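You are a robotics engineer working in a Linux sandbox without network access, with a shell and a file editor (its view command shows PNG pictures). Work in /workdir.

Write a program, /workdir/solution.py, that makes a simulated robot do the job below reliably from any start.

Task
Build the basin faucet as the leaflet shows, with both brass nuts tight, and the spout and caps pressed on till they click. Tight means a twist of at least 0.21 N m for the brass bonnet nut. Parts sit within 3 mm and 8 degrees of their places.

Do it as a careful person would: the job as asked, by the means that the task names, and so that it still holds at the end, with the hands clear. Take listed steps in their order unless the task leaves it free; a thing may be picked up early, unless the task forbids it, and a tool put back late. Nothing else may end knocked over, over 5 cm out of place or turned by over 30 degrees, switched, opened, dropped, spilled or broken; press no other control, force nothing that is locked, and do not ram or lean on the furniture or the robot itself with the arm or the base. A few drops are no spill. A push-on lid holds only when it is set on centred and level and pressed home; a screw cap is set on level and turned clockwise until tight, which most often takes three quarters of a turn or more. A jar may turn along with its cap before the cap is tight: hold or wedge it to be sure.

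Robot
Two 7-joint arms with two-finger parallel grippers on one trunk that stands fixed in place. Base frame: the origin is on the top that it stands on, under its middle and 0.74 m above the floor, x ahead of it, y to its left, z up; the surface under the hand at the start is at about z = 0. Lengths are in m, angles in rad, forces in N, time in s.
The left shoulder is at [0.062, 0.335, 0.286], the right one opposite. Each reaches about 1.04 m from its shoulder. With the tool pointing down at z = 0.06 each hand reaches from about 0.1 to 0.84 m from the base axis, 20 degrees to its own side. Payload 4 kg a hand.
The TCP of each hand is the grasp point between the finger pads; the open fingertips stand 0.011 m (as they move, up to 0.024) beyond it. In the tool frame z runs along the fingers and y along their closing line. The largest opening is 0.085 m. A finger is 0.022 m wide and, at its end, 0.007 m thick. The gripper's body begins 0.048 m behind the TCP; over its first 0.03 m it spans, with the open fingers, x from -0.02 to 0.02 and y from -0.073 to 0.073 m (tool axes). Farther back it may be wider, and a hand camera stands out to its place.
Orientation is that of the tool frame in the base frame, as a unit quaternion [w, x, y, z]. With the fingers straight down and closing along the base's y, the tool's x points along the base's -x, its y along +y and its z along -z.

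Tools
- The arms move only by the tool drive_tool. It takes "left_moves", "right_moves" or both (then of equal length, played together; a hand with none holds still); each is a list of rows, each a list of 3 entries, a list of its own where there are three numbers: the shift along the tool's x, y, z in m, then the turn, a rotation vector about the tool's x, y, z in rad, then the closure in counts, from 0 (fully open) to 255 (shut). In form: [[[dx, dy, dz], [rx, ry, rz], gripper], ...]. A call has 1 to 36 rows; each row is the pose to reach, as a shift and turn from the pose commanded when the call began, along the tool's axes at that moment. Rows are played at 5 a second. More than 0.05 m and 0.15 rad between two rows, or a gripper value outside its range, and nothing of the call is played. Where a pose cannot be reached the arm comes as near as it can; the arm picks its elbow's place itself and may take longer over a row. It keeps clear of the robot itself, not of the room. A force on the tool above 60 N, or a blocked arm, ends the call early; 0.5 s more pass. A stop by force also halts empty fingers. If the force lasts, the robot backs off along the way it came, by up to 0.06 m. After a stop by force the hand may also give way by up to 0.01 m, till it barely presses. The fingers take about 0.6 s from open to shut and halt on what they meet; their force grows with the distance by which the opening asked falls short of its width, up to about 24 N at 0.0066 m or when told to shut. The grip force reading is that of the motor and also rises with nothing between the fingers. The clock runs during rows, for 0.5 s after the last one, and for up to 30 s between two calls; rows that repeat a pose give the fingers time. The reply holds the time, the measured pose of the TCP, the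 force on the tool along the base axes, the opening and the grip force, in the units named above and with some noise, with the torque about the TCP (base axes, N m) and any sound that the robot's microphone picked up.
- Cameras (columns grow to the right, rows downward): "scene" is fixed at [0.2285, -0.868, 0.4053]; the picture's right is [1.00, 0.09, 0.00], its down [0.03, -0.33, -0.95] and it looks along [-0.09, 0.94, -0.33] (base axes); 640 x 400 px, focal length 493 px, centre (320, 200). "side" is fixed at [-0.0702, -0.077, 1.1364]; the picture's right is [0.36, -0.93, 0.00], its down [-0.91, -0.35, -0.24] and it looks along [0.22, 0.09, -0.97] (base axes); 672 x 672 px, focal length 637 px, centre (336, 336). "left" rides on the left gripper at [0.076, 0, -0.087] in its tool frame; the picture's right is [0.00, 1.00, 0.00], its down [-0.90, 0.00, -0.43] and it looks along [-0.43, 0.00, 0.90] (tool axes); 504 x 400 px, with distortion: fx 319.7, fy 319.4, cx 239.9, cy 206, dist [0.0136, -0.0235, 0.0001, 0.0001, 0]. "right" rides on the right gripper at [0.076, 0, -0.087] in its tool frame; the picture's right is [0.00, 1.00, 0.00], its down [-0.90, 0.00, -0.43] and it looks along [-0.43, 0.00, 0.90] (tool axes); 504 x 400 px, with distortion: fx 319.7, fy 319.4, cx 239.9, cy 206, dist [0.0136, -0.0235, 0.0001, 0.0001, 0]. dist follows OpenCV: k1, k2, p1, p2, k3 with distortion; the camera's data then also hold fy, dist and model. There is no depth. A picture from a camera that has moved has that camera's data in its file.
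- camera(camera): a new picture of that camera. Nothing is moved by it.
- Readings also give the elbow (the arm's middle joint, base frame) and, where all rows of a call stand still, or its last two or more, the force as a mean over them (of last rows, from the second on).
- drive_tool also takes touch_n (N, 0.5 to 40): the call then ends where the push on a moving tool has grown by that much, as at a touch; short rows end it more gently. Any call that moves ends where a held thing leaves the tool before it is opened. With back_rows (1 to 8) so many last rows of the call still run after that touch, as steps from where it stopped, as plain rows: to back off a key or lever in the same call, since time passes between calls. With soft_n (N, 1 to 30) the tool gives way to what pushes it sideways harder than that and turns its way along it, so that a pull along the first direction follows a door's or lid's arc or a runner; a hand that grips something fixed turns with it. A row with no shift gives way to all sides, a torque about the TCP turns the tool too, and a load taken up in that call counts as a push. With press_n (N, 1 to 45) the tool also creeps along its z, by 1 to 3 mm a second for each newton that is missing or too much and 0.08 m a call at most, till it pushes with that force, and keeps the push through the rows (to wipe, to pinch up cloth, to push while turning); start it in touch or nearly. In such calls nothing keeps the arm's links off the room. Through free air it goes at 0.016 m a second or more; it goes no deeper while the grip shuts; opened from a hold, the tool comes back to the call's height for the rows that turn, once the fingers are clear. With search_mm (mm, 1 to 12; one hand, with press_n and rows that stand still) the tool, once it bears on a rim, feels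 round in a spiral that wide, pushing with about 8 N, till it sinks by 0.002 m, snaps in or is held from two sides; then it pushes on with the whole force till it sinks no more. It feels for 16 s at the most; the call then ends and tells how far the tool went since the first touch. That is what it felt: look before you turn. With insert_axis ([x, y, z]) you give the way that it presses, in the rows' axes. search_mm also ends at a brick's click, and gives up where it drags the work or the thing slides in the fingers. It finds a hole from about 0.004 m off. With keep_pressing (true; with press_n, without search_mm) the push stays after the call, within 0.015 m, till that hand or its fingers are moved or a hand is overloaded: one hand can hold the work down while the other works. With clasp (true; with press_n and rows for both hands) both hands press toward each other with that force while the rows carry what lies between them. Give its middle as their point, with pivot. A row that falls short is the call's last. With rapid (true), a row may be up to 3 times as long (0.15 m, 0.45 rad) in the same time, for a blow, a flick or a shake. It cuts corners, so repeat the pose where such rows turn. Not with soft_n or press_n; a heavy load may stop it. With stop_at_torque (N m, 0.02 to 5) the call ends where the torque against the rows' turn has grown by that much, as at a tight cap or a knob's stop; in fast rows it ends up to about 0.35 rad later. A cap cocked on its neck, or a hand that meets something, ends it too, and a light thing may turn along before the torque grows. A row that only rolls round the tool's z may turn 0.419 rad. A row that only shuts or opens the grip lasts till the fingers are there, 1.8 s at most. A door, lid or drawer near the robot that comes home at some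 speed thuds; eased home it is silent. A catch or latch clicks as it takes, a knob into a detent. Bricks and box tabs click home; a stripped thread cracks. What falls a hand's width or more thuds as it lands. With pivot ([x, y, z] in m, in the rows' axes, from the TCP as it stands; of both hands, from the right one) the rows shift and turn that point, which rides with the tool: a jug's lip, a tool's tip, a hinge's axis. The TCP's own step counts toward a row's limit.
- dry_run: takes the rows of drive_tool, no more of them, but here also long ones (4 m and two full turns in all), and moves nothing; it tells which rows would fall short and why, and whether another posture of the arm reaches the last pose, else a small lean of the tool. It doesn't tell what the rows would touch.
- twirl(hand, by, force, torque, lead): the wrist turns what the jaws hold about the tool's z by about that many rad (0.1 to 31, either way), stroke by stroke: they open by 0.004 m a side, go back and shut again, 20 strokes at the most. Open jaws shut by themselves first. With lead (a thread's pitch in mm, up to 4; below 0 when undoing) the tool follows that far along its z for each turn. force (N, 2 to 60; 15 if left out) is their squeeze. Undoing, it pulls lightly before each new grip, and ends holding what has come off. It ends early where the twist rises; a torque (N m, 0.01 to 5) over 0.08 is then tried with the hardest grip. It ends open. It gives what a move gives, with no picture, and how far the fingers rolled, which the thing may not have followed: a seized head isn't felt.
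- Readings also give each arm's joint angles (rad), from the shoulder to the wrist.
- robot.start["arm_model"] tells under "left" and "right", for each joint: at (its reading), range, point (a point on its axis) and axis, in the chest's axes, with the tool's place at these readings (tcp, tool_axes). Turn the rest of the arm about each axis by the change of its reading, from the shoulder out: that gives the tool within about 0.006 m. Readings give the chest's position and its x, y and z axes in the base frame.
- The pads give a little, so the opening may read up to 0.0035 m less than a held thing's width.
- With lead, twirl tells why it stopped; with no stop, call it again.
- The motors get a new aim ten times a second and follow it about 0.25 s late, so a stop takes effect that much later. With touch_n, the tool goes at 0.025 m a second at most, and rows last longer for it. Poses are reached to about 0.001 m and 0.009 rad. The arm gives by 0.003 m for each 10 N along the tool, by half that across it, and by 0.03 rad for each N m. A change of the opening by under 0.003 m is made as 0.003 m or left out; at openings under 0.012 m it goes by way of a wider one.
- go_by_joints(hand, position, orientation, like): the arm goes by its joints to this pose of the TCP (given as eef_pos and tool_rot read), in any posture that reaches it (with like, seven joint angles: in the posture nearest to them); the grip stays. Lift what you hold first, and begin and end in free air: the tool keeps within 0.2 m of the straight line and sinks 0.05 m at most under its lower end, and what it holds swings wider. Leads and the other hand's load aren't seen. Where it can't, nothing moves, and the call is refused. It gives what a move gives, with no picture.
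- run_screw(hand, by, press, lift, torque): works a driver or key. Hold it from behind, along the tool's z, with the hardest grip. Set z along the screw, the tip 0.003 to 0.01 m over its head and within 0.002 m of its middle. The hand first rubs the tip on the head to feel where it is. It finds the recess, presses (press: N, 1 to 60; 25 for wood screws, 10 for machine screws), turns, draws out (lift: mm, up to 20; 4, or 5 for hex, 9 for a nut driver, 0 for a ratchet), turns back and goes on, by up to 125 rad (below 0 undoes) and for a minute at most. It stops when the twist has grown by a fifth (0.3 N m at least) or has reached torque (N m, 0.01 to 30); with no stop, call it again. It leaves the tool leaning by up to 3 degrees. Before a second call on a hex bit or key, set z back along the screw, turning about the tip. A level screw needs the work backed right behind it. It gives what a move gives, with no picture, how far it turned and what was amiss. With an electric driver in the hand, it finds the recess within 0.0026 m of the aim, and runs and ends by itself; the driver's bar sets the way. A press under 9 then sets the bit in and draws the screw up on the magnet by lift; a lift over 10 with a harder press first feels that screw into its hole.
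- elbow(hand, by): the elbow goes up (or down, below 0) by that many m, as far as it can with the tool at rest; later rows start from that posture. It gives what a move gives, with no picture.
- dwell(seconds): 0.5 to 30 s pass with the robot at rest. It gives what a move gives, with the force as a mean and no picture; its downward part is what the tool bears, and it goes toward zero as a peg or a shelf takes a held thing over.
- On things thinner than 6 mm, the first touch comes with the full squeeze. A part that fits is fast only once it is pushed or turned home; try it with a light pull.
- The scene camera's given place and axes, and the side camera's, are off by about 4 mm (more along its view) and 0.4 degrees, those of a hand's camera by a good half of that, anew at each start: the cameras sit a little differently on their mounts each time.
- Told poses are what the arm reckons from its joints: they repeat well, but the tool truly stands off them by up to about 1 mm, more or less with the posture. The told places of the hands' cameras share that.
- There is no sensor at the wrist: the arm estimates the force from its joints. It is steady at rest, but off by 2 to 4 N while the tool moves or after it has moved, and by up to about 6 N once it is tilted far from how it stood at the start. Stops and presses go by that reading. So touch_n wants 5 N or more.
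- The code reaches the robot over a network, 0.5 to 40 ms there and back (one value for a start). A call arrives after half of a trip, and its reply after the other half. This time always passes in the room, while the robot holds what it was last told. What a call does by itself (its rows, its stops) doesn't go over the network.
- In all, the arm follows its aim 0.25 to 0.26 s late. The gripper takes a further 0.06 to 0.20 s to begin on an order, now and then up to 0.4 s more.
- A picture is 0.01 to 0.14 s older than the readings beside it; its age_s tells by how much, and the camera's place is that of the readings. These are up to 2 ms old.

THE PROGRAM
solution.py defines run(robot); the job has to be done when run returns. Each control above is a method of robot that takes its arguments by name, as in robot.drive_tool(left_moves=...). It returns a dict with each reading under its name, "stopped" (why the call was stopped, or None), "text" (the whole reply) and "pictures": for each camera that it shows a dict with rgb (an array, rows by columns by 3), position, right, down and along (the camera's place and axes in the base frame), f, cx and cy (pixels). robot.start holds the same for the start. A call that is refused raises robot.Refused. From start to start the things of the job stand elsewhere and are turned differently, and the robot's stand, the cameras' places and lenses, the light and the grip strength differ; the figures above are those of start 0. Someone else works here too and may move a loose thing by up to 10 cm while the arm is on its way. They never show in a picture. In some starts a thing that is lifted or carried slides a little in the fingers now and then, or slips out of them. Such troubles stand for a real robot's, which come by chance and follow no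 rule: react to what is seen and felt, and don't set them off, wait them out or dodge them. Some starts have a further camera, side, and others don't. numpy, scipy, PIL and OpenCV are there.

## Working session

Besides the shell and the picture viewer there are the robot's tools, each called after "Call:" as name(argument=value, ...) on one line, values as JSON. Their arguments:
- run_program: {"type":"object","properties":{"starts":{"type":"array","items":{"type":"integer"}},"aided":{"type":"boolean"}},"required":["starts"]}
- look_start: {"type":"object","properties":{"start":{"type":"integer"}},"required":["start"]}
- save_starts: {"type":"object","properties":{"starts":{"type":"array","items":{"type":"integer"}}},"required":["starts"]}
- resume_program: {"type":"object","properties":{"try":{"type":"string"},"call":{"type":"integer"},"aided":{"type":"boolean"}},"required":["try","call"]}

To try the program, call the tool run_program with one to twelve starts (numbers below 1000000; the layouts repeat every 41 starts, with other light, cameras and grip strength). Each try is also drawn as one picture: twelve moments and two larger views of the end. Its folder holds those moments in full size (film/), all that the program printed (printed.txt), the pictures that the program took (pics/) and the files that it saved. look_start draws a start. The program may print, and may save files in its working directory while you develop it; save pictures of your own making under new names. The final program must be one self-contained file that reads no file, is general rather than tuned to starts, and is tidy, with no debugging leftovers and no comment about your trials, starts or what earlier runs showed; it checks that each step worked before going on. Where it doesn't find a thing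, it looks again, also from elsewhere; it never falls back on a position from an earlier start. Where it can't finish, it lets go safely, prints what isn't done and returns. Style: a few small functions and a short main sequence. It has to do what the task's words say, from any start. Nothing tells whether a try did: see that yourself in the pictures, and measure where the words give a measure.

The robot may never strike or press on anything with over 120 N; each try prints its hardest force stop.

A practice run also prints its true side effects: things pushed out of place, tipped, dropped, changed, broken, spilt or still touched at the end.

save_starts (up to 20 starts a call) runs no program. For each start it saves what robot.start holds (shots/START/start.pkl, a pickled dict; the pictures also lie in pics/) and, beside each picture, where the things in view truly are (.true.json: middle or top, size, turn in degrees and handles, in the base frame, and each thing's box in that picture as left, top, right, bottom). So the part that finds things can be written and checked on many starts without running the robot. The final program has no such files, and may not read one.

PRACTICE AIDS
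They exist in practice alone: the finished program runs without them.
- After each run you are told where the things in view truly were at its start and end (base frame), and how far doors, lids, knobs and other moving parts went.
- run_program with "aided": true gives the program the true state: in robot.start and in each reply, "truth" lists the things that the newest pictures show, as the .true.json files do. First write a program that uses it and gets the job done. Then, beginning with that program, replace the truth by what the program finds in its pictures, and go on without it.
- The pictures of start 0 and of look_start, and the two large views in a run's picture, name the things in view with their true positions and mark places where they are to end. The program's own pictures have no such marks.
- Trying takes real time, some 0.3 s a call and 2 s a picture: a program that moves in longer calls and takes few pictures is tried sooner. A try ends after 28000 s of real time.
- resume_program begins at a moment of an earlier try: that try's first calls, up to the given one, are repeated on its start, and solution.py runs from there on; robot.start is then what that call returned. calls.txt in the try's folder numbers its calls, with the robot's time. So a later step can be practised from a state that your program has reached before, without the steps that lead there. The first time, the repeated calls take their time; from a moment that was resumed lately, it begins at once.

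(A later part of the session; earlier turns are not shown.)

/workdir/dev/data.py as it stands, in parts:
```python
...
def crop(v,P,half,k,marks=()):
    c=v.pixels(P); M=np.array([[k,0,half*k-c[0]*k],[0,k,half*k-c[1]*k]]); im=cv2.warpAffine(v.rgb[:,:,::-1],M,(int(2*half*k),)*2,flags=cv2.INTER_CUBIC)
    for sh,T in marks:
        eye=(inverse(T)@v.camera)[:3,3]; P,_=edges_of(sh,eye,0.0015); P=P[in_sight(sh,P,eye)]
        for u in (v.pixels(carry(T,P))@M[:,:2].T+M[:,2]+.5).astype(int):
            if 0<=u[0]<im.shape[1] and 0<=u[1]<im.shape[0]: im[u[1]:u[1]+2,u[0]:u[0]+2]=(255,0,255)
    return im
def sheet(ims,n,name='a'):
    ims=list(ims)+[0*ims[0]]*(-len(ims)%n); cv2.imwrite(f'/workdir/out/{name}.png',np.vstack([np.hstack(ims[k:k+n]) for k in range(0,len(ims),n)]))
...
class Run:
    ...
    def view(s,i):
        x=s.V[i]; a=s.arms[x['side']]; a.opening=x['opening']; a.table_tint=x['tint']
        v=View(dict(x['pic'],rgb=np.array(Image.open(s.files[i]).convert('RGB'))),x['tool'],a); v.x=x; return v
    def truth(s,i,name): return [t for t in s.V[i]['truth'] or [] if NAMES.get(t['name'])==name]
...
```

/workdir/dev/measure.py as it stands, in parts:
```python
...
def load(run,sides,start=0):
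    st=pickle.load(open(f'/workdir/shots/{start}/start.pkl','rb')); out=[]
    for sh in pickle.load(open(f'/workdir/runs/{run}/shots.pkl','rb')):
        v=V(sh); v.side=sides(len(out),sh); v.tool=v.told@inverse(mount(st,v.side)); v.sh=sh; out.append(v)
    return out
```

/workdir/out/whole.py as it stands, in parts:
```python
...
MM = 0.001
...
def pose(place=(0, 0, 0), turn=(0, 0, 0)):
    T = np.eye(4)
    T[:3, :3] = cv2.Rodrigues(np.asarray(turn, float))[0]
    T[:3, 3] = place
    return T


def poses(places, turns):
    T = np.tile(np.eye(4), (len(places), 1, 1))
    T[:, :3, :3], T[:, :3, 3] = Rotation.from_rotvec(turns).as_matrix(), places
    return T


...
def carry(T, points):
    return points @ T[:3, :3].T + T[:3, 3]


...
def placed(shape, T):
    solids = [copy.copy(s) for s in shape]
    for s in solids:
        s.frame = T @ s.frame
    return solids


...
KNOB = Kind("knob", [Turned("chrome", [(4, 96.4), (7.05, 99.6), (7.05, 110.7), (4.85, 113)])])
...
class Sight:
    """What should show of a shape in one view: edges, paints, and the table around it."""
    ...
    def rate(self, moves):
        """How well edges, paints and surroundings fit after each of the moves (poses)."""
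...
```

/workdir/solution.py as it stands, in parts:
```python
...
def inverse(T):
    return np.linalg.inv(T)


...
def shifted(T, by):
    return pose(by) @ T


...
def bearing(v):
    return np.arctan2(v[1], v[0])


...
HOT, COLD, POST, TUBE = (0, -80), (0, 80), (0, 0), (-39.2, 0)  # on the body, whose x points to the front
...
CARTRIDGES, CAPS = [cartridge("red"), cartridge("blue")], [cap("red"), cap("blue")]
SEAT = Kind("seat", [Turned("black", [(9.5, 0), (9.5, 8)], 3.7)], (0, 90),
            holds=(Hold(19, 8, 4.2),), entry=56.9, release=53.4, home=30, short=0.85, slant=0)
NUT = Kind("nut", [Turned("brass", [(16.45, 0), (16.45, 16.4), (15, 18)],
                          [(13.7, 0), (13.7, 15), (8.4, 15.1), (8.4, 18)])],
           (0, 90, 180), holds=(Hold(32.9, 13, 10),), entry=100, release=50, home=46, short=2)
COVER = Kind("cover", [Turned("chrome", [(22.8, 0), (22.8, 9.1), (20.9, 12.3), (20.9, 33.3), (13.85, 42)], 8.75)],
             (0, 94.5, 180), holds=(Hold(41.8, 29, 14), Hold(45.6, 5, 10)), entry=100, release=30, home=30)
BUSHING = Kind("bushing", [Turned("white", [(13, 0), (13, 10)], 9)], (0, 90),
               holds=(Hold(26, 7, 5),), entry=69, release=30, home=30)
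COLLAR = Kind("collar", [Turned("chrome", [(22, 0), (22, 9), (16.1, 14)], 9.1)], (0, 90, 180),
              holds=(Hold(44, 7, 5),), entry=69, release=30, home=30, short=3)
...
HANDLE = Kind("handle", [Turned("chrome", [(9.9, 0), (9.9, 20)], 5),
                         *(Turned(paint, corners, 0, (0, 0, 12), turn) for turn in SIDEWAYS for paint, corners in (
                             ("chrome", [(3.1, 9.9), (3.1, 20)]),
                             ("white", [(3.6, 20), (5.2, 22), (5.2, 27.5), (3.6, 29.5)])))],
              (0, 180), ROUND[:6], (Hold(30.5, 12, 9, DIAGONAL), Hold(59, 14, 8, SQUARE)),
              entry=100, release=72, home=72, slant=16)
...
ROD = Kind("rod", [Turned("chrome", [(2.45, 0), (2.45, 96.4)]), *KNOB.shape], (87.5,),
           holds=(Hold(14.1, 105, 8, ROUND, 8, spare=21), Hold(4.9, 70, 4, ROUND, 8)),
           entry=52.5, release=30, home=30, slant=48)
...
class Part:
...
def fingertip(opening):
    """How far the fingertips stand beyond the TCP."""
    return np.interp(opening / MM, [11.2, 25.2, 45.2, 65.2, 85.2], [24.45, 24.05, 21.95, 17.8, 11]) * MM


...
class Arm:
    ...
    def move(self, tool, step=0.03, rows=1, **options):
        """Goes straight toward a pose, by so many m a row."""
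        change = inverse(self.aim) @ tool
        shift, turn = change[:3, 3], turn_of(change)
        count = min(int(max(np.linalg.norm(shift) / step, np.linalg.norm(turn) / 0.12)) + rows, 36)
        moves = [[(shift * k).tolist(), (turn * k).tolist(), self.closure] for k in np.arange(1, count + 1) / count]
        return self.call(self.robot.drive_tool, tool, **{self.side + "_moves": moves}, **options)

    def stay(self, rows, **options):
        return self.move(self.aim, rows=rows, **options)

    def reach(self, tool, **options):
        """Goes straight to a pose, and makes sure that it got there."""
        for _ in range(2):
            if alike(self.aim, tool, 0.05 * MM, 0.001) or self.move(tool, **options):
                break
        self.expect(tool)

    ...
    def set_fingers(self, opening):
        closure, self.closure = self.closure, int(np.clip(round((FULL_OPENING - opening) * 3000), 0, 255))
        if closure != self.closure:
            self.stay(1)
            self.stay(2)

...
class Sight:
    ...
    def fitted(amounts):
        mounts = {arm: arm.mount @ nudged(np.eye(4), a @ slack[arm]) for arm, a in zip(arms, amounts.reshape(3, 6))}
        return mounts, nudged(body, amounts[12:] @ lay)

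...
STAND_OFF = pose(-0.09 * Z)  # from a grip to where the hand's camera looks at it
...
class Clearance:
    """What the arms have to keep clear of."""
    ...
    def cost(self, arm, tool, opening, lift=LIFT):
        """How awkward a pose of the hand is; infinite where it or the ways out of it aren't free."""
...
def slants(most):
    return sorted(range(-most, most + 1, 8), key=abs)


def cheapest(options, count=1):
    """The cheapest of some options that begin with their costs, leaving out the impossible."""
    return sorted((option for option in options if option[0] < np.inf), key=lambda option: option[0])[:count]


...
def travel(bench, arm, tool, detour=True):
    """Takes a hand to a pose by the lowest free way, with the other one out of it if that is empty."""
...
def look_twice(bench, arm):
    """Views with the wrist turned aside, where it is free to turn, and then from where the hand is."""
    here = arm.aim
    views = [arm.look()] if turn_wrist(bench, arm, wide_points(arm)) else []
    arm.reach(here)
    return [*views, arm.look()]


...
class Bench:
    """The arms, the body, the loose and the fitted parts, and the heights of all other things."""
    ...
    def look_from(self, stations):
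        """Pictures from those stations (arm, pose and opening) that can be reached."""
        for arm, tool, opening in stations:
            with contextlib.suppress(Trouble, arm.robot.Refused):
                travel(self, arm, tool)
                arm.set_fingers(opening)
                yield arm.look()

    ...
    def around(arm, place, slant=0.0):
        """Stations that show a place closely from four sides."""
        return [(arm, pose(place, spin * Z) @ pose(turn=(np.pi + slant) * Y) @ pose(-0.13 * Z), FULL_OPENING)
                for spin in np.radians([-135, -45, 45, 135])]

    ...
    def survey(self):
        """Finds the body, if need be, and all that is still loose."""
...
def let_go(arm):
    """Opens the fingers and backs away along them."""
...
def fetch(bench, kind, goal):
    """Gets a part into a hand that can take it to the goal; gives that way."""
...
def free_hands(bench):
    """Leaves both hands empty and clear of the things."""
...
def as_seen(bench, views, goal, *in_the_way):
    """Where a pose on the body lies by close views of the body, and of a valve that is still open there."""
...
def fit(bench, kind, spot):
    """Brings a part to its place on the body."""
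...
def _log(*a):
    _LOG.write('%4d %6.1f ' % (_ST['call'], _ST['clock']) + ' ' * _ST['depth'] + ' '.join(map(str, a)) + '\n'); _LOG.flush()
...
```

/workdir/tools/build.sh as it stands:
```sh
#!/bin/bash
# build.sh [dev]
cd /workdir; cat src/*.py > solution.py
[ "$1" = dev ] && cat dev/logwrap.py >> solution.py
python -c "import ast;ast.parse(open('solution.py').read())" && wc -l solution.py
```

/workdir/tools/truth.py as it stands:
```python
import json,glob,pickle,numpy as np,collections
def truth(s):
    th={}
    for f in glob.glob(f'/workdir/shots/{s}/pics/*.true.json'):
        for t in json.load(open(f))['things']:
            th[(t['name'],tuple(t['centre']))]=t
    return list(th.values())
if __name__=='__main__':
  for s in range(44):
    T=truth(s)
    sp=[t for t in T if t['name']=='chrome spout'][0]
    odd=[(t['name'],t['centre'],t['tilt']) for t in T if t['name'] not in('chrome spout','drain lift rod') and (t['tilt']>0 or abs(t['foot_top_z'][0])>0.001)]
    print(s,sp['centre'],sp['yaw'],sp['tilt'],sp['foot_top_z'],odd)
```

View /workdir/out/a.png

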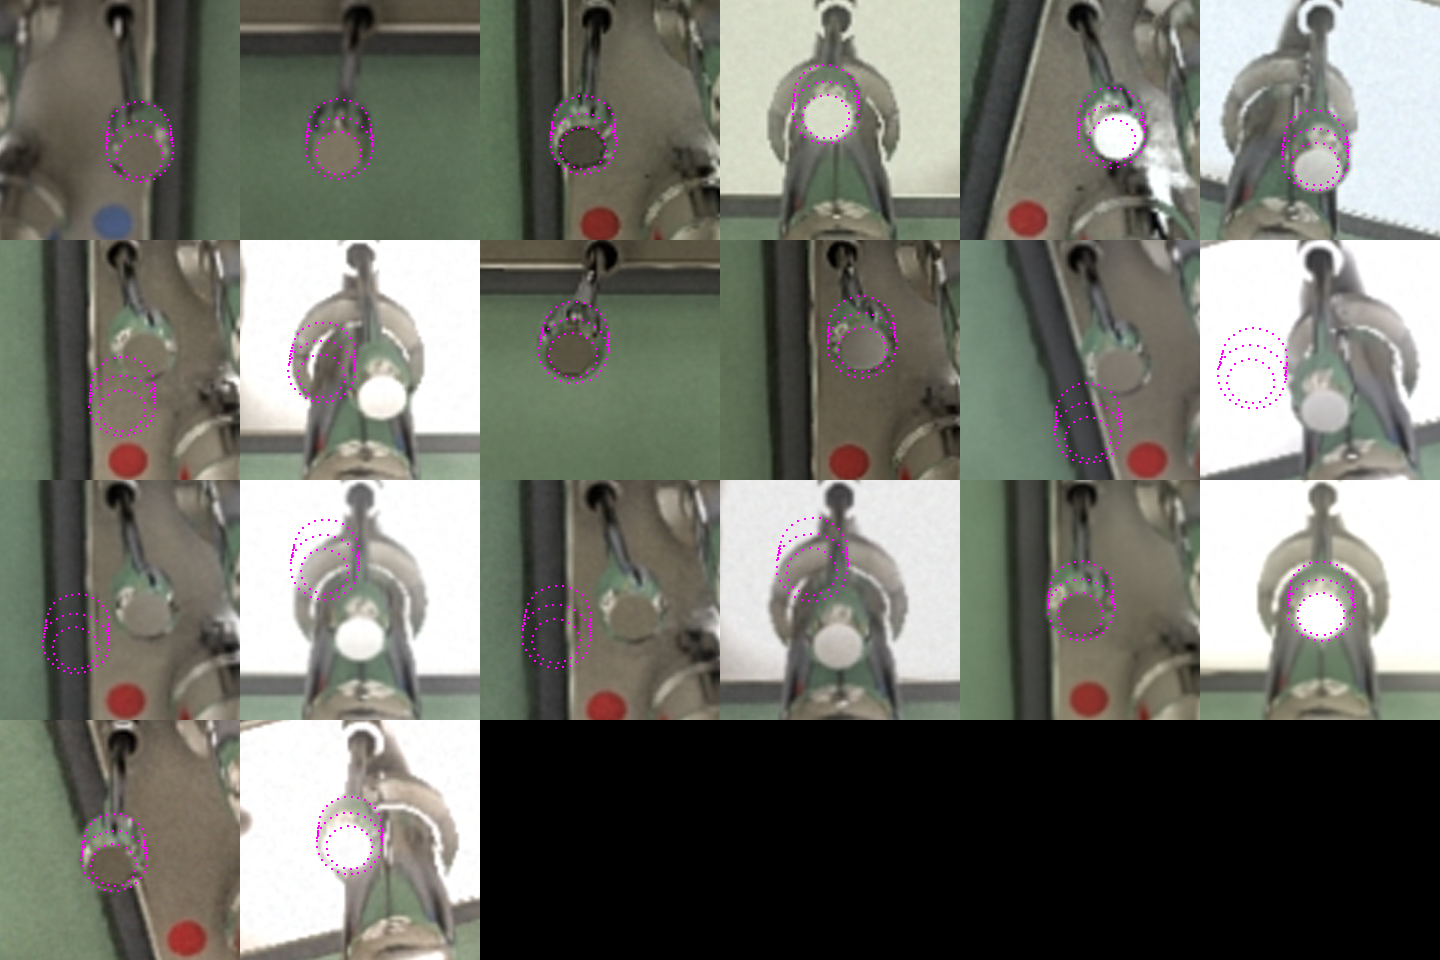

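```bash
cd /workdir/dev; cat > r2.py <<'E'
from data import *
ims=[]
def lean_of(views,home):
    offs=np.array([(x,y,0) for x,y in itertools.product(np.arange(-8.4,8.5,.6),repeat=2) if np.hypot(x,y)<8.5])*MM
    foot=home[:3,3]+0.011*Z
    moves=pose(foot)@poses(0*offs,np.cross(Z,offs)/0.094)@pose(-foot)
    m=sum(Sight(v,placed(KNOB.shape,home)).rate(moves)[:,0] for v in views)/len(views)
    k=m.argmax(); far=np.linalg.norm(offs-offs[k],axis=1)>3*MM
    return offs[k],m[k],m[far].max(),moves[k]@home
for run,ss in (('026',range(137,148)),('023',range(124,136))):
  for s in ss:
    R=Run(f'{run}_start{s}')
    idx=[i for i,x in enumerate(R.V) if ('regrip' in x['stack']) and 'feel_load' not in x['stack'] and x['step']==16][:2]
    if len(idx)<2 or 'goal' not in R.V[idx[0]]: continue
    vs=[R.view(i) for i in idx]; home=R.V[idx[0]]['goal']
    t=R.truth(idx[-1],'rod')[0]
    tube=carry(R.body,np.array([-.04,0,0])); tube=np.round(tube/.005)*.005+R.body[:3,0]*.0008
    o,m,m2,T=lean_of(vs,home)
    print(s,'true mid',((t['centre']-tube)*1e3)[:2].round(1),t['tilt'],'knob',(o*1e3)[:2].round(1),'mark %.2f next %.2f'%(m,m2),[(lean_of([v],home)[0][:2]*1e3).round(1) for v in vs])
    ims+=[crop(v,carry(home,.105*Z),40,3,[(KNOB.shape,T)]) for v in vs]
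sheet(ims,6)
E
timeout 300 python r2.py
```

```text
137 true mid [-2.  -1.8] 4 knob [-4.8 -4.2] mark 0.30 next 0.14 [array([-5.4, -4.2]), array([-4.8, -3. ])]
139 true mid [1.8 1. ] 3 knob [3.6 2.4] mark 0.35 next 0.18 [array([3.6, 3. ]), array([3.6, 2.4])]
140 true mid [-3.2 -1. ] 4 knob [-7.2 -1.2] mark 0.41 next 0.14 [array([-7.2, -1.8]), array([-7.2, -1.2])]
141 true mid [-2.2 -2. ] 4 knob [-4.8 -4.2] mark 0.34 next 0.20 [array([-4.8, -3.6]), array([-4.8, -4.2])]
142 true mid [-2.2 -3. ] 4 knob [-4.8 -5.4] mark 0.34 next 0.16 [array([-4.2, -6. ]), array([-4.8, -6. ])]
143 true mid [-3.2 -0. ] 4 knob [-7.2  1.2] mark 0.32 next 0.13 [array([-7.8,  1.2]), array([-7.2,  1.2])]
144 true mid [-2.2  0. ] 3 knob [-4.8 -0. ] mark 0.27 next 0.18 [array([-0. , -5.4]), array([-4.8, -0. ])]
145 true mid [-3.2 -0. ] 4 knob [-6.   0.6] mark 0.30 next 0.17 [array([-6.6,  0.6]), array([-6. ,  0.6])]
146 true mid [-0.2 -0. ] 0 knob [-0. -0.] mark 0.36 next 0.21 [array([-0. , -0.6]), array([-0., -0.])]
147 true mid [1.8 1. ] 2 knob [2.4 2.4] mark 0.36 next 0.17 [array([2.4, 2.4]), array([2.4, 2.4])]
```

```bash
cd /workdir; cat > dev/exp3.py <<'E'

def knob_aside(views, home):
    offs = np.array([(x, y, 0) for x, y in itertools.product(np.arange(-8.4, 8.5, .6), repeat=2) if np.hypot(x, y) < 8.5]) * MM
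    foot = home[:3, 3] + 0.011 * Z
    moves = pose(foot) @ poses(0 * offs, np.cross(Z, offs) / 0.094) @ pose(-foot)
    m = sum(Sight(v, placed(KNOB.shape, home)).rate(moves)[:, 0] for v in views) / len(views)
    return offs[m.argmax()], m.max()

def _over(bench, home, way, arms):
    C = Clearance(bench); opts = []
    for arm, slant, spin in itertools.product(arms, slants(16), (0, np.pi)):
        T = pose(home[:3, 3] + 0.1015 * Z, (bearing(way) + np.pi / 2 + spin) * Z) @ pose(turn=(np.pi + np.radians(slant)) * Y) @ pose(-fingertip(0.0141) * Z)
        opts.append((C.cost(arm, T, 0.035), arm, T))
    return cheapest(opts)[0][1:]

def run2(robot):
    bench = Bench(robot); bench.survey()
    dice = np.random.default_rng(int(abs(robot.start['right_eef_pos'][1]) * 1e4))
    kinds = [SEAT, NUT, BUSHING, COLLAR, CAPS[0], HANDLE, COVER, CARTRIDGES[1], SEAT, CAPS[1]]
    spots = [(dice.uniform(-15, 8), 38), (dice.uniform(-15, 8), -38), (dice.uniform(-45, -30), dice.choice([-1, 1]) * dice.uniform(55, 100))]
    ks = [kinds[k] for k in dice.permutation(len(kinds))[:3]]
    ks.sort(key=lambda k: k in (SEAT, BUSHING, *CAPS))
    keep = []
    for kind, spot in zip(ks, spots):
        try:
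            way = fetch(bench, kind, bench.body @ pose(np.array([*spot, 30]) * MM, dice.uniform(0, 6) * Z)); arm = way.arm
            travel(bench, arm, shifted(way.goal, 0.045 * Z) @ inverse(arm.load.pose))
            arm.move(way.goal @ inverse(arm.load.pose), step=0.004, touch_n=6); let_go(arm)
            _log('PLATE', kind.name, spot); keep.append(Part(kind, way.goal)); bench.loose.append(keep[-1])
        except (Trouble, robot.Refused) as t:
            _log('PLATE FAILED', kind.name, t); free_hands(bench)
    bench.survey(); bench.loose += keep
    for arm in bench.arms: list(bench.look_from(bench.around(arm, bench.body[:3, 3] + 0.05 * Z)))
    fit(bench, ROD, TUBE); rod = bench.fitted[-1]
    tube = np.round(rod.pose[:3, 3] / .005) * .005 + bench.body[:3, 0] * .0008
    arm, T = _over(bench, rod.pose, X, bench.arms); last = 'first'
    for trial in range(16):
        travel(bench, arm, T @ STAND_OFF); arm.set_fingers(0.035)
        views = look_twice(bench, arm); home = as_seen(bench, views, rod.pose, rod); aside, mark = knob_aside(views, home)
        t = [t for t in _ST['truth'] if 'lift rod' in t['name']][0]
        _log('RESULT', last, 'mid', ((t['centre'] - tube)[:2] * 1e3).round(1), 'tilt', t['tilt'], 'knob', (aside[:2] * 1e3).round(1), '%.2f' % mark)
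        if np.linalg.norm(aside) < 2.6 * MM:
            last = 'knock'; way = carry(pose(turn=dice.uniform(0, 7) * Z), X); home = shifted(home, 7.5 * MM * way)
        else:
            last = 'ABCD'[dice.integers(4)]; way = aside
        arm, T = _over(bench, home, way, [arm])
        travel(bench, arm, T @ STAND_OFF); arm.reach(T @ pose(-0.02 * Z)); arm.reach(T, step=0.005, touch_n=8)
        if last == 'knock': arm.set_fingers(0.017)
        if last == 'A': arm.set_fingers(0.0155); arm.stay(6)
        if last == 'D': arm.set_fingers(0.0175); arm.stay(6)
        if last == 'B': arm.set_fingers(0.0125); arm.set_fingers(0.0165); arm.stay(6)
        if last == 'C':
            for o in (0.028, 0.0245, 0.021, 0.0165): arm.set_fingers(o)
            arm.stay(6)
        arm.set_fingers(0.035); arm.reach(T @ STAND_OFF)
_run = run2
E
tools/build.sh dev; cat dev/exp3.py >> solution.py
```

```text
1766 solution.py
```

Call:
run_program(starts=[148,149,150,151,152,153,154,155,156,157,158,159], aided=true)

```text
start 148: the program ran to its end; ended at 869 s after 531 calls; force stops 0; side effects: none; picture: runs/027_start148/film.png
truly, at the start (base frame, m): rubber seat middle [0.164, 0.068, 0.004], turned 54.0 degrees; red valve cartridge middle [0.204, -0.066, 0.031], turned -115.0 degrees; chrome valve cover middle [0.138, -0.041, 0.021], turned 159.0 degrees; cross handle middle [0.41, -0.576, 0.01], turned 77.0 degrees; rubber seat middle [0.218, 0.087, 0.004], turned 75.0 degrees; blue valve cartridge middle [0.396, 0.1, 0.031], turned -73.0 degrees; chrome valve cover middle [0.425, 0.032, 0.021], turned -56.0 degrees; cross handle middle [0.439, -0.249, 0.01], turned -59.0 degrees; nylon bushing middle [0.281, -0.346, 0.005], turned 113.0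 degrees; chrome spout collar middle [0.215, -0.241, 0.007], turned 152.0 degrees; drain lift rod middle [0.284, 0.206, 0.062], turned -108.0 degrees; brass bonnet nut middle [0.457, 0.38, 0.009], turned 169.0 degrees; red index cap middle [0.181, -0.171, 0.007], turned 93.0 degrees; brass bonnet nut middle [0.435, 0.222, 0.009], turned -179.0 degrees; blue index cap middle [0.359, -0.279, 0.007], turned -53.0 degrees; chrome spout middle [0.546, -0.407, 0.018], turned 7.0 degrees
truly, at the end (base frame, m): rubber seat middle [0.316, -0.128, 0.034], turned 50.0 degrees; red valve cartridge middle [0.196, -0.065, 0.031], turned -117.0 degrees; chrome valve cover middle [0.138, -0.041, 0.021], turned 159.0 degrees; cross handle middle [0.41, -0.576, 0.01], turned 77.0 degrees; rubber seat middle [0.218, 0.087, 0.004], turned 75.0 degrees; blue valve cartridge middle [0.396, 0.1, 0.031], turned -73.0 degrees; chrome valve cover middle [0.425, 0.032, 0.021], turned -56.0 degrees; cross handle middle [0.439, -0.249, 0.01], turned -59.0 degrees; nylon bushing middle [0.339, -0.027, 0.035], turned -146.0 degrees; chrome spout collar middle [0.215, -0.241, 0.007], turned 152.0 degrees; drain lift rod middle [0.245, -0.05, 0.005], turned -173.0 degrees; brass bonnet nut middle [0.457, 0.38, 0.009], turned 169.0 degrees; red index cap middle [0.181, -0.171, 0.007], turned 93.0 degrees; brass bonnet nut middle [0.435, 0.222, 0.009], turned -179.0 degrees; blue index cap middle [0.315, -0.052, 0.037], turned -66.0 degrees; chrome spout middle [0.546, -0.407, 0.018], turned 7.0 degrees

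start 149: the program ran to its end; ended at 946 s after 576 calls; force stops 0; side effects: none; picture: runs/027_start149/film.png
truly, at the start (base frame, m): rubber seat middle [0.283, 0.354, 0.004], turned 9.0 degrees; chrome valve cover middle [0.414, 0.244, 0.021], turned -180.0 degrees; cross handle middle [0.422, -0.305, 0.01], turned 177.0 degrees; rubber seat middle [0.346, 0.667, 0.004], turned 40.0 degrees; blue valve cartridge middle [0.444, 0.303, 0.031], turned -85.0 degrees; chrome valve cover middle [0.231, 0.315, 0.021], turned -94.0 degrees; cross handle middle [0.438, 0.068, 0.01], turned 174.0 degrees; nylon bushing middle [0.183, 0.042, 0.005], turned -41.0 degrees; chrome spout collar middle [0.141, -0.185, 0.007], turned 73.0 degrees; drain lift rod middle [0.408, 0.398, 0.062], turned -86.0 degrees; brass bonnet nut middle [0.544, 0.451, 0.009], turned -148.0 degrees; red index cap middle [0.182, 0.13, 0.007], turned 92.0 degrees; brass bonnet nut middle [0.232, 0.215, 0.009], turned 72.0 degrees; blue index cap middle [0.181, -0.014, 0.007], turned 62.0 degrees; chrome spout middle [0.516, -0.208, 0.02], turned -94.0 degrees; spout rest middle [0.498, -0.149, 0.036], turned -142.0 degrees
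truly, at the end (base frame, m): rubber seat middle [0.341, 0.074, 0.034], turned 81.0 degrees; red valve cartridge middle [0.115, 0.448, 0.031], turned -27.0 degrees; chrome valve cover middle [0.414, 0.244, 0.021], turned -180.0 degrees; cross handle middle [0.422, -0.305, 0.01], turned 177.0 degrees; rubber seat middle [0.346, 0.667, 0.004], turned 40.0 degrees; blue valve cartridge middle [0.444, 0.303, 0.031], turned -85.0 degrees; chrome valve cover middle [0.231, 0.315, 0.021], turned -94.0 degrees; cross handle middle [0.438, 0.068, 0.01], turned 174.0 degrees; nylon bushing middle [0.183, 0.042, 0.005], turned -41.0 degrees; chrome spout collar middle [0.317, 0.121, 0.037], turned 41.0 degrees; drain lift rod middle [0.341, 0.161, 0.087], turned -136.0 degrees; brass bonnet nut middle [0.544, 0.451, 0.009], turned -148.0 degrees; red index cap middle [0.301, 0.198, 0.037], turned 91.0 degrees; brass bonnet nut middle [0.232, 0.215, 0.009], turned 72.0 degrees; blue index cap middle [0.181, -0.014, 0.007], turned 62.0 degrees; chrome spout middle [0.516, -0.208, 0.02], turned -94.0 degrees

start 150: the program ran to its end; ended at 863 s after 550 calls; force stops 0; side effects: none; picture: runs/027_start150/film.png
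truly, at the start (base frame, m): rubber seat middle [0.542, -0.04, 0.004], turned -174.0 degrees; red valve cartridge middle [0.567, 0.143, 0.031], turned 161.0 degrees; chrome valve cover middle [0.648, -0.093, 0.021], turned 70.0 degrees; cross handle middle [0.494, 0.197, 0.01], turned 76.0 degrees; rubber seat middle [0.698, 0.051, 0.004], turned -38.0 degrees; blue valve cartridge middle [0.713, 0.167, 0.031], turned 155.0 degrees; chrome valve cover middle [0.845, 0.209, 0.021], turned -11.0 degrees; cross handle middle [0.159, 0.019, 0.01], turned 52.0 degrees; nylon bushing middle [0.031, 0.12, 0.005], turned 74.0 degrees; chrome spout collar middle [0.487, -0.073, 0.007], turned 175.0 degrees; drain lift rod middle [0.767, -0.117, 0.062], turned -178.0 degrees; brass bonnet nut middle [0.459, 0.125, 0.009], turned 90.0 degrees; red index cap middle [0.399, 0.136, 0.007], turned -112.0 degrees; brass bonnet nut middle [0.841, 0.057, 0.009], turned -101.0 degrees; blue index cap middle [0.131, -0.195, 0.007], turned -85.0 degrees; chrome spout middle [0.26, 0.165, 0.013], turned -43.0 degrees
truly, at the end (base frame, m): rubber seat middle [0.542, -0.04, 0.004], turned -174.0 degrees; red valve cartridge middle [0.567, 0.143, 0.031], turned 161.0 degrees; chrome valve cover middle [0.648, -0.093, 0.021], turned 70.0 degrees; cross handle middle [0.494, 0.197, 0.01], turned 76.0 degrees; rubber seat middle [0.698, 0.051, 0.004], turned -38.0 degrees; blue valve cartridge middle [0.713, 0.167, 0.031], turned 155.0 degrees; chrome valve cover middle [0.845, 0.209, 0.021], turned -11.0 degrees; cross handle middle [0.159, 0.019, 0.01], turned 52.0 degrees; nylon bushing middle [0.599, 0.007, 0.035], turned 131.0 degrees; chrome spout collar middle [0.472, 0.051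, 0.037], turned -148.0 degrees; drain lift rod middle [0.512, 0.004, 0.087], turned 120.0 degrees; brass bonnet nut middle [0.459, 0.125, 0.009], turned 90.0 degrees; red index cap middle [0.399, 0.136, 0.007], turned -112.0 degrees; brass bonnet nut middle [0.841, 0.057, 0.009], turned -101.0 degrees; blue index cap middle [0.549, 0.032, 0.037], turned -68.0 degrees; chrome spout middle [0.26, 0.165, 0.013], turned -43.0 degrees

start 151: the program ran to its end; ended at 900 s after 551 calls; force stops 0; side effects: none; picture: runs/027_start151/film.png
truly, at the start (base frame, m): rubber seat middle [0.364, 0.218, 0.004], turned 176.0 degrees; red valve cartridge middle [0.433, -0.102, 0.031], turned 168.0 degrees; chrome valve cover middle [0.152, -0.015, 0.021], turned 88.0 degrees; cross handle middle [0.156, -0.155, 0.01], turned -89.0 degrees; rubber seat middle [0.494, 0.261, 0.004], turned 141.0 degrees; blue valve cartridge middle [0.375, 0.104, 0.031], turned -157.0 degrees; chrome valve cover middle [0.084, 0.091, 0.021], turned -87.0 degrees; cross handle middle [0.32, -0.647, 0.01], turned -40.0 degrees; nylon bushing middle [0.362, -0.416, 0.005], turned -148.0 degrees; chrome spout collar middle [0.41, -0.23, 0.007], turned -36.0 degrees; drain lift rod middle [0.432, 0.13, 0.062], turned -92.0 degrees; brass bonnet nut middle [0.539, 0.17, 0.009], turned 130.0 degrees; red index cap middle [0.297, -0.564, 0.007], turned -113.0 degrees; brass bonnet nut middle [0.434, -0.027, 0.009], turned -90.0 degrees; blue index cap middle [0.239, -0.193, 0.007], turned -17.0 degrees; chrome spout middle [0.175, -0.508, 0.013], turned -119.0 degrees
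truly, at the end (base frame, m): rubber seat middle [0.364, 0.218, 0.004], turned 176.0 degrees; red valve cartridge middle [0.433, -0.102, 0.031], turned 168.0 degrees; chrome valve cover middle [0.152, -0.015, 0.021], turned 88.0 degrees; cross handle middle [0.31, -0.102, 0.04], turned -116.0 degrees; rubber seat middle [0.494, 0.261, 0.004], turned 141.0 degrees; blue valve cartridge middle [0.311, -0.183, 0.061], turned 130.0 degrees; chrome valve cover middle [0.084, 0.091, 0.021], turned -87.0 degrees; cross handle middle [0.32, -0.647, 0.01], turned -40.0 degrees; nylon bushing middle [0.362, -0.416, 0.005], turned -148.0 degrees; chrome spout collar middle [0.41, -0.23, 0.007], turned -36.0 degrees; drain lift rod middle [0.346, -0.142, 0.087], turned -103.0 degrees; brass bonnet nut middle [0.539, 0.17, 0.009], turned 130.0 degrees; red index cap middle [0.344, -0.056, 0.037], turned -41.0 degrees; brass bonnet nut middle [0.434, -0.027, 0.009], turned -90.0 degrees; blue index cap middle [0.239, -0.193, 0.007], turned -17.0 degrees; chrome spout middle [0.175, -0.508, 0.013], turned -119.0 degrees

start 152: the program ran to its end; ended at 920 s after 558 calls; force stops 0; side effects: none; picture: runs/027_start152/film.png
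truly, at the start (base frame, m): rubber seat middle [0.377, 0.033, 0.004], turned 152.0 degrees; red valve cartridge middle [0.087, 0.164, 0.031], turned -47.0 degrees; chrome valve cover middle [0.152, 0.345, 0.021], turned 134.0 degrees; cross handle middle [0.073, -0.145, 0.01], turned -151.0 degrees; rubber seat middle [0.361, 0.084, 0.004], turned -7.0 degrees; blue valve cartridge middle [0.066, 0.093, 0.031], turned -162.0 degrees; chrome valve cover middle [0.44, 0.258, 0.021], turned -141.0 degrees; cross handle middle [0.09, -0.455, 0.01], turned 10.0 degrees; nylon bushing middle [0.32, -0.12, 0.005], turned 81.0 degrees; chrome spout collar middle [0.031, -0.241, 0.007], turned -72.0 degrees; drain lift rod middle [0.319, 0.162, 0.062], turned -90.0 degrees; brass bonnet nut middle [0.098, -0.045, 0.009], turned -19.0 degrees; red index cap middle [0.21, -0.432, 0.007], turned 172.0 degrees; brass bonnet nut middle [0.224, 0.312, 0.009], turned -101.0 degrees; blue index cap middle [0.122, -0.545, 0.007], turned 97.0 degrees; chrome spout middle [0.28, -0.323, 0.013], turned 47.0 degrees
truly, at the end (base frame, m): rubber seat middle [0.377, 0.033, 0.004], turned 152.0 degrees; red valve cartridge middle [0.087, 0.164, 0.031], turned -47.0 degrees; chrome valve cover middle [0.152, 0.345, 0.021], turned 134.0 degrees; cross handle middle [0.073, -0.145, 0.01], turned -151.0 degrees; rubber seat middle [0.361, 0.084, 0.004], turned -7.0 degrees; blue valve cartridge middle [0.066, 0.093, 0.031], turned -162.0 degrees; chrome valve cover middle [0.44, 0.258, 0.021], turned -141.0 degrees; cross handle middle [0.09, -0.455, 0.01], turned 10.0 degrees; nylon bushing middle [0.247, -0.023, 0.035], turned 126.0 degrees; chrome spout collar middle [0.34,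 -0.04, 0.007], turned -73.0 degrees; drain lift rod middle [0.241, -0.091, 0.086], turned -104.0 degrees; brass bonnet nut middle [0.098, -0.045, 0.009], turned -19.0 degrees; red index cap middle [0.21, -0.432, 0.007], turned 172.0 degrees; brass bonnet nut middle [0.224, 0.312, 0.009], turned -101.0 degrees; blue index cap middle [0.206, -0.052, 0.037], turned -122.0 degrees; chrome spout middle [0.28, -0.323, 0.013], turned 47.0 degrees

start 153: the program ran to its end; ended at 884 s after 562 calls; force stops 0; side effects: none; picture: runs/027_start153/film.png
truly, at the start (base frame, m): rubber seat middle [0.214, 0.061, 0.004], turned 67.0 degrees; red valve cartridge middle [0.458, 0.426, 0.031], turned -162.0 degrees; chrome valve cover middle [0.251, 0.358, 0.021], turned 99.0 degrees; cross handle middle [0.307, -0.148, 0.01], turned -109.0 degrees; rubber seat middle [0.204, 0.28, 0.004], turned 104.0 degrees; blue valve cartridge middle [0.149, 0.19, 0.031], turned -144.0 degrees; chrome valve cover middle [0.347, 0.454, 0.021], turned 2.0 degrees; cross handle middle [0.156, -0.057, 0.01], turned -137.0 degrees; nylon bushing middle [0.408, 0.092, 0.005], turned -117.0 degrees; chrome spout collar middle [0.408, -0.02, 0.007], turned 174.0 degrees; drain lift rod middle [0.355, 0.26, 0.062], turned -100.0 degrees; brass bonnet nut middle [0.263, 0.483, 0.009], turned 61.0 degrees; red index cap middle [0.321, -0.301, 0.007], turned -58.0 degrees; brass bonnet nut middle [0.159, 0.087, 0.009], turned -53.0 degrees; blue index cap middle [0.396, -0.171, 0.007], turned 166.0 degrees; chrome spout middle [0.385, -0.427, 0.013], turned 169.0 degrees
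truly, at the end (base frame, m): rubber seat middle [0.214, 0.061, 0.004], turned 67.0 degrees; red valve cartridge middle [0.458, 0.426, 0.031], turned -162.0 degrees; chrome valve cover middle [0.251, 0.358, 0.021], turned 99.0 degrees; cross handle middle [0.307, -0.148, 0.01], turned -109.0 degrees; rubber seat middle [0.204, 0.28, 0.004], turned 104.0 degrees; blue valve cartridge middle [0.149, 0.19, 0.031], turned -144.0 degrees; chrome valve cover middle [0.317, 0.021, 0.051], turned -109.0 degrees; cross handle middle [0.156, -0.057, 0.01], turned -137.0 degrees; nylon bushing middle [0.408, 0.092, 0.005], turned -117.0 degrees; chrome spout collar middle [0.408, -0.02, 0.007], turned 174.0 degrees; drain lift rod middle [0.345, 0.058, 0.087], turned -105.0 degrees; brass bonnet nut middle [0.263, 0.462, 0.009], turned 60.0 degrees; red index cap middle [0.347, 0.12, 0.037], turned -11.0 degrees; brass bonnet nut middle [0.159, 0.087, 0.009], turned -53.0 degrees; blue index cap middle [0.396, -0.171, 0.007], turned 166.0 degrees; chrome spout middle [0.385, -0.427, 0.013], turned 169.0 degrees

start 154: the program ran to its end; ended at 854 s after 534 calls; force stops 0; side effects: none; picture: runs/027_start154/film.png
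truly, at the start (base frame, m): rubber seat middle [0.174, 0.343, 0.004], turned -95.0 degrees; red valve cartridge middle [0.515, 0.387, 0.031], turned 52.0 degrees; chrome valve cover middle [0.172, 0.034, 0.021], turned 20.0 degrees; cross handle middle [0.291, -0.247, 0.01], turned 129.0 degrees; rubber seat middle [0.404, 0.18, 0.004], turned 1.0 degrees; blue valve cartridge middle [0.322, 0.37, 0.031], turned 28.0 degrees; chrome valve cover middle [0.294, 0.279, 0.021], turned 71.0 degrees; cross handle middle [0.196, -0.125, 0.01], turned -8.0 degrees; nylon bushing middle [0.368, -0.424, 0.005], turned -121.0 degrees; chrome spout collar middle [0.434, 0.053, 0.007], turned -151.0 degrees; drain lift rod middle [0.414, 0.284, 0.062], turned -91.0 degrees; brass bonnet nut middle [0.222, 0.156, 0.009], turned -179.0 degrees; red index cap middle [0.342, -0.122, 0.007], turned 44.0 degrees; brass bonnet nut middle [0.069, 0.203, 0.009], turned 133.0 degrees; blue index cap middle [0.409, -0.033, 0.007], turned -129.0 degrees; chrome spout middle [0.466, -0.261, 0.022], turned -1.0 degrees
truly, at the end (base frame, m): rubber seat middle [0.174, 0.343, 0.004], turned -95.0 degrees; red valve cartridge middle [0.515, 0.387, 0.031], turned 52.0 degrees; chrome valve cover middle [0.172, 0.034, 0.021], turned 20.0 degrees; cross handle middle [0.291, -0.247, 0.01], turned 129.0 degrees; rubber seat middle [0.404, 0.18, 0.004], turned 1.0 degrees; blue valve cartridge middle [0.344, 0.126, 0.061], turned -22.0 degrees; chrome valve cover middle [0.294, 0.279, 0.021], turned 71.0 degrees; cross handle middle [0.196, -0.125, 0.01], turned -8.0 degrees; nylon bushing middle [0.368, -0.424, 0.005], turned -121.0 degrees; chrome spout collar middle [0.318, 0.098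, 0.037], turned 162.0 degrees; drain lift rod middle [0.344, 0.063, 0.086], turned -136.0 degrees; brass bonnet nut middle [0.222, 0.156, 0.009], turned -179.0 degrees; red index cap middle [0.342, -0.122, 0.007], turned 44.0 degrees; brass bonnet nut middle [0.074, 0.136, 0.009], turned 134.0 degrees; blue index cap middle [0.409, -0.033, 0.007], turned -129.0 degrees; chrome spout middle [0.466, -0.261, 0.022], turned -1.0 degrees

start 155: the program ran to its end; ended at 894 s after 548 calls; force stops 0; side effects: none; picture: runs/027_start155/film.png
truly, at the start (base frame, m): rubber seat middle [0.429, 0.068, 0.004], turned 96.0 degrees; red valve cartridge middle [0.18, 0.163, 0.031], turned -43.0 degrees; chrome valve cover middle [0.312, 0.419, 0.021], turned 175.0 degrees; cross handle middle [0.315, -0.144, 0.01], turned -79.0 degrees; rubber seat middle [0.507, 0.505, 0.004], turned -17.0 degrees; blue valve cartridge middle [0.392, 0.466, 0.031], turned -153.0 degrees; chrome valve cover middle [0.316, 0.311, 0.021], turned -137.0 degrees; cross handle middle [0.165, -0.155, 0.01], turned -92.0 degrees; nylon bushing middle [0.205, -0.025, 0.005], turned 27.0 degrees; chrome spout collar middle [0.218, -0.3, 0.007], turned -112.0 degrees; drain lift rod middle [0.448, 0.234, 0.062], turned -84.0 degrees; brass bonnet nut middle [0.229, 0.436, 0.009], turned -82.0 degrees; red index cap middle [0.465, 0.012, 0.007], turned 155.0 degrees; brass bonnet nut middle [0.156, 0.322, 0.009], turned 100.0 degrees; blue index cap middle [0.202, 0.05, 0.007], turned -173.0 degrees; chrome spout middle [0.527, -0.332, 0.013], turned -78.0 degrees
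truly, at the end (base frame, m): rubber seat middle [0.429, 0.068, 0.004], turned 96.0 degrees; red valve cartridge middle [0.18, 0.163, 0.031], turned -43.0 degrees; chrome valve cover middle [0.312, 0.419, 0.021], turned 175.0 degrees; cross handle middle [0.315, -0.144, 0.01], turned -79.0 degrees; rubber seat middle [0.507, 0.505, 0.004], turned -17.0 degrees; blue valve cartridge middle [0.312, 0.023, 0.061], turned 84.0 degrees; chrome valve cover middle [0.316, 0.311, 0.021], turned -137.0 degrees; cross handle middle [0.165, -0.155, 0.01], turned -92.0 degrees; nylon bushing middle [0.317, 0.098, 0.035], turned 51.0 degrees; chrome spout collar middle [0.218, -0.3, 0.007], turned -112.0 degrees; drain lift rod middle [0.344, 0.061, 0.087], turned -120.0 degrees; brass bonnet nut middle [0.229, 0.436, 0.009], turned -82.0 degrees; red index cap middle [0.349, 0.126, 0.037], turned 69.0 degrees; brass bonnet nut middle [0.156, 0.322, 0.009], turned 100.0 degrees; blue index cap middle [0.202, 0.05, 0.007], turned -173.0 degrees; chrome spout middle [0.527, -0.332, 0.013], turned -78.0 degrees

start 156: the program ran to its end; ended at 964 s after 589 calls; force stops 0; side effects: none; picture: runs/027_start156/film.png
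truly, at the start (base frame, m): rubber seat middle [0.496, 0.407, 0.004], turned -80.0 degrees; red valve cartridge middle [0.289, 0.516, 0.031], turned -16.0 degrees; chrome valve cover middle [0.161, 0.344, 0.021], turned 125.0 degrees; cross handle middle [0.3, -0.213, 0.01], turned -127.0 degrees; rubber seat middle [0.125, 0.506, 0.004], turned -56.0 degrees; blue valve cartridge middle [0.276, 0.445, 0.031], turned -122.0 degrees; chrome valve cover middle [0.117, 0.665, 0.021], turned 82.0 degrees; cross handle middle [0.513, -0.082, 0.01], turned -30.0 degrees; nylon bushing middle [0.483, -0.003, 0.005], turned -50.0 degrees; chrome spout collar middle [0.244, -0.035, 0.007], turned -171.0 degrees; drain lift rod middle [0.4, 0.449, 0.062], turned -109.0 degrees; brass bonnet nut middle [0.528, 0.699, 0.009], turned -15.0 degrees; red index cap middle [0.143, 0.247, 0.007], turned -94.0 degrees; brass bonnet nut middle [0.436, 0.265, 0.009], turned 23.0 degrees; blue index cap middle [0.268, 0.091, 0.007], turned -97.0 degrees; chrome spout middle [0.402, 0.065, 0.017], turned 118.0 degrees
truly, at the end (base frame, m): rubber seat middle [0.313, 0.299, 0.034], turned 149.0 degrees; red valve cartridge middle [0.289, 0.516, 0.031], turned -16.0 degrees; chrome valve cover middle [0.161, 0.344, 0.021], turned 125.0 degrees; cross handle middle [0.3, -0.213, 0.01], turned -127.0 degrees; rubber seat middle [0.125, 0.506, 0.004], turned -56.0 degrees; blue valve cartridge middle [0.276, 0.445, 0.031], turned -122.0 degrees; chrome valve cover middle [0.117, 0.665, 0.021], turned 82.0 degrees; cross handle middle [0.513, -0.082, 0.01], turned -30.0 degrees; nylon bushing middle [0.35, 0.351, 0.035], turned 86.0 degrees; chrome spout collar middle [0.314, 0.222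, 0.037], turned -155.0 degrees; drain lift rod middle [0.342, 0.257, 0.086], turned -150.0 degrees; brass bonnet nut middle [0.528, 0.699, 0.009], turned -15.0 degrees; red index cap middle [0.143, 0.247, 0.007], turned -94.0 degrees; brass bonnet nut middle [0.436, 0.265, 0.009], turned 23.0 degrees; blue index cap middle [0.268, 0.091, 0.007], turned -97.0 degrees; chrome spout middle [0.402, 0.065, 0.017], turned 118.0 degrees

start 157: the program ran to its end; ended at 881 s after 547 calls; force stops 0; side effects: none; picture: runs/027_start157/film.png
truly, at the start (base frame, m): rubber seat middle [0.191, 0.046, 0.004], turned -141.0 degrees; red valve cartridge middle [0.269, 0.236, 0.031], turned 87.0 degrees; chrome valve cover middle [0.171, 0.178, 0.021], turned -88.0 degrees; cross handle middle [0.311, -0.177, 0.01], turned -118.0 degrees; rubber seat middle [0.177, 0.367, 0.004], turned 145.0 degrees; blue valve cartridge middle [0.533, 0.437, 0.031], turned 21.0 degrees; chrome valve cover middle [0.313, 0.406, 0.021], turned -177.0 degrees; cross handle middle [0.128, -0.087, 0.01], turned -132.0 degrees; nylon bushing middle [0.448, 0.141, 0.005], turned 134.0 degrees; chrome spout collar middle [0.203, -0.33, 0.007], turned -30.0 degrees; drain lift rod middle [0.388, 0.275, 0.062], turned -93.0 degrees; brass bonnet nut middle [0.181, 0.273, 0.009], turned 172.0 degrees; red index cap middle [0.213, -0.093, 0.007], turned -152.0 degrees; brass bonnet nut middle [0.458, 0.043, 0.009], turned 89.0 degrees; blue index cap middle [0.41, -0.012, 0.007], turned -122.0 degrees; chrome spout middle [0.475, -0.122, 0.016], turned -138.0 degrees
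truly, at the end (base frame, m): rubber seat middle [0.191, 0.046, 0.004], turned -141.0 degrees; red valve cartridge middle [0.269, 0.236, 0.031], turned 87.0 degrees; chrome valve cover middle [0.171, 0.178, 0.021], turned -88.0 degrees; cross handle middle [0.311, -0.177, 0.01], turned -118.0 degrees; rubber seat middle [0.158, 0.315, 0.004], turned 148.0 degrees; blue valve cartridge middle [0.533, 0.437, 0.031], turned 21.0 degrees; chrome valve cover middle [0.313, 0.406, 0.021], turned -177.0 degrees; cross handle middle [0.128, -0.087, 0.01], turned -132.0 degrees; nylon bushing middle [0.339, -0.026, 0.035], turned 171.0 degrees; chrome spout collar middle [0.303, 0.022, 0.037], turned -146.0 degrees; drain lift rod middle [0.346, 0.062, 0.086], turned -135.0 degrees; brass bonnet nut middle [0.181, 0.273, 0.009], turned 172.0 degrees; red index cap middle [0.213, -0.093, 0.007], turned -152.0 degrees; brass bonnet nut middle [0.458, 0.043, 0.009], turned 89.0 degrees; blue index cap middle [0.41, -0.012, 0.007], turned -122.0 degrees; chrome spout middle [0.475, -0.122, 0.016], turned -138.0 degrees

start 158: the program ran to its end; ended at 940 s after 575 calls; force stops 0; side effects: none; picture: runs/027_start158/film.png
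truly, at the start (base frame, m): rubber seat middle [0.712, 0.162, 0.004], turned 76.0 degrees; red valve cartridge middle [0.562, -0.051, 0.031], turned 91.0 degrees; chrome valve cover middle [0.875, -0.178, 0.021], turned -120.0 degrees; cross handle middle [0.041, 0.13, 0.01], turned 0.0 degrees; rubber seat middle [0.484, 0.158, 0.004], turned 63.0 degrees; blue valve cartridge middle [0.949, -0.165, 0.031], turned -173.0 degrees; chrome valve cover middle [0.987, 0.105, 0.021], turned -68.0 degrees; cross handle middle [0.189, 0.226, 0.01], turned 173.0 degrees; nylon bushing middle [0.313, -0.115, 0.005], turned -102.0 degrees; chrome spout collar middle [0.401, 0.143, 0.007], turned -68.0 degrees; drain lift rod middle [0.739, -0.057, 0.062], turned -172.0 degrees; brass bonnet nut middle [0.633, 0.264, 0.009], turned -154.0 degrees; red index cap middle [0.404, 0.203, 0.007], turned -164.0 degrees; brass bonnet nut middle [0.646, -0.109, 0.009], turned -61.0 degrees; blue index cap middle [0.356, -0.056, 0.007], turned -147.0 degrees; chrome spout middle [0.134, -0.141, 0.016], turned -128.0 degrees
truly, at the end (base frame, m): rubber seat middle [0.591, 0.01, 0.034], turned -6.0 degrees; red valve cartridge middle [0.562, -0.051, 0.031], turned 91.0 degrees; chrome valve cover middle [0.875, -0.178, 0.021], turned -120.0 degrees; cross handle middle [0.041, 0.13, 0.01], turned 0.0 degrees; rubber seat middle [0.484, 0.158, 0.004], turned 63.0 degrees; blue valve cartridge middle [0.549, 0.049, 0.061], turned 167.0 degrees; chrome valve cover middle [0.987, 0.105, 0.021], turned -68.0 degrees; cross handle middle [0.471, 0.032, 0.04], turned 101.0 degrees; nylon bushing middle [0.313, -0.115, 0.005], turned -102.0 degrees; chrome spout collar middle [0.401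, 0.143, 0.007], turned -68.0 degrees; drain lift rod middle [0.514, 0.006, 0.086], turned 120.0 degrees; brass bonnet nut middle [0.633, 0.264, 0.009], turned -154.0 degrees; red index cap middle [0.404, 0.203, 0.007], turned -164.0 degrees; brass bonnet nut middle [0.646, -0.109, 0.009], turned -61.0 degrees; blue index cap middle [0.356, -0.056, 0.007], turned -147.0 degrees; chrome spout middle [0.134, -0.141, 0.016], turned -128.0 degrees

start 159: the program ran to its end; ended at 910 s after 560 calls; force stops 0; side effects: none; picture: runs/027_start159/film.png
truly, at the start (base frame, m): rubber seat middle [0.415, 0.389, 0.004], turned -7.0 degrees; red valve cartridge middle [0.455, -0.05, 0.031], turned 155.0 degrees; chrome valve cover middle [0.447, 0.069, 0.021], turned 75.0 degrees; cross handle middle [0.21, -0.368, 0.01], turned -82.0 degrees; rubber seat middle [0.388, 0.451, 0.004], turned -168.0 degrees; blue valve cartridge middle [0.432, 0.217, 0.031], turned 12.0 degrees; chrome valve cover middle [0.44, 0.331, 0.021], turned 114.0 degrees; cross handle middle [0.457, -0.167, 0.01], turned 42.0 degrees; nylon bushing middle [0.35, -0.168, 0.005], turned -64.0 degrees; chrome spout collar middle [0.187, 0.087, 0.007], turned -83.0 degrees; drain lift rod middle [0.304, 0.216, 0.062], turned -101.0 degrees; brass bonnet nut middle [0.117, 0.202, 0.009], turned 159.0 degrees; red index cap middle [0.454, -0.347, 0.007], turned -145.0 degrees; brass bonnet nut middle [0.206, 0.304, 0.009], turned -99.0 degrees; blue index cap middle [0.144, -0.056, 0.007], turned 64.0 degrees; chrome spout middle [0.413, -0.3, 0.019], turned 113.0 degrees
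truly, at the end (base frame, m): rubber seat middle [0.415, 0.389, 0.004], turned -7.0 degrees; red valve cartridge middle [0.455, -0.05, 0.031], turned 155.0 degrees; chrome valve cover middle [0.447, 0.069, 0.021], turned 75.0 degrees; cross handle middle [0.21, -0.368, 0.01], turned -82.0 degrees; rubber seat middle [0.388, 0.451, 0.004], turned -168.0 degrees; blue valve cartridge middle [0.31, 0.047, 0.061], turned -13.0 degrees; chrome valve cover middle [0.313, -0.029, 0.051], turned 24.0 degrees; cross handle middle [0.457, -0.167, 0.01], turned 42.0 degrees; nylon bushing middle [0.337, -0.085, 0.035], turned -60.0 degrees; chrome spout collar middle [0.187, 0.087, 0.007], turned -83.0 degrees; drain lift rod middle [0.341, 0.009, 0.086], turned -120.0 degrees; brass bonnet nut middle [0.117, 0.202, 0.009], turned 159.0 degrees; red index cap middle [0.454, -0.347, 0.007], turned -145.0 degrees; brass bonnet nut middle [0.206, 0.304, 0.009], turned -99.0 degrees; blue index cap middle [0.144, -0.056, 0.007], turned 64.0 degrees; chrome spout middle [0.413, -0.3, 0.019], turned 113.0 degrees
```

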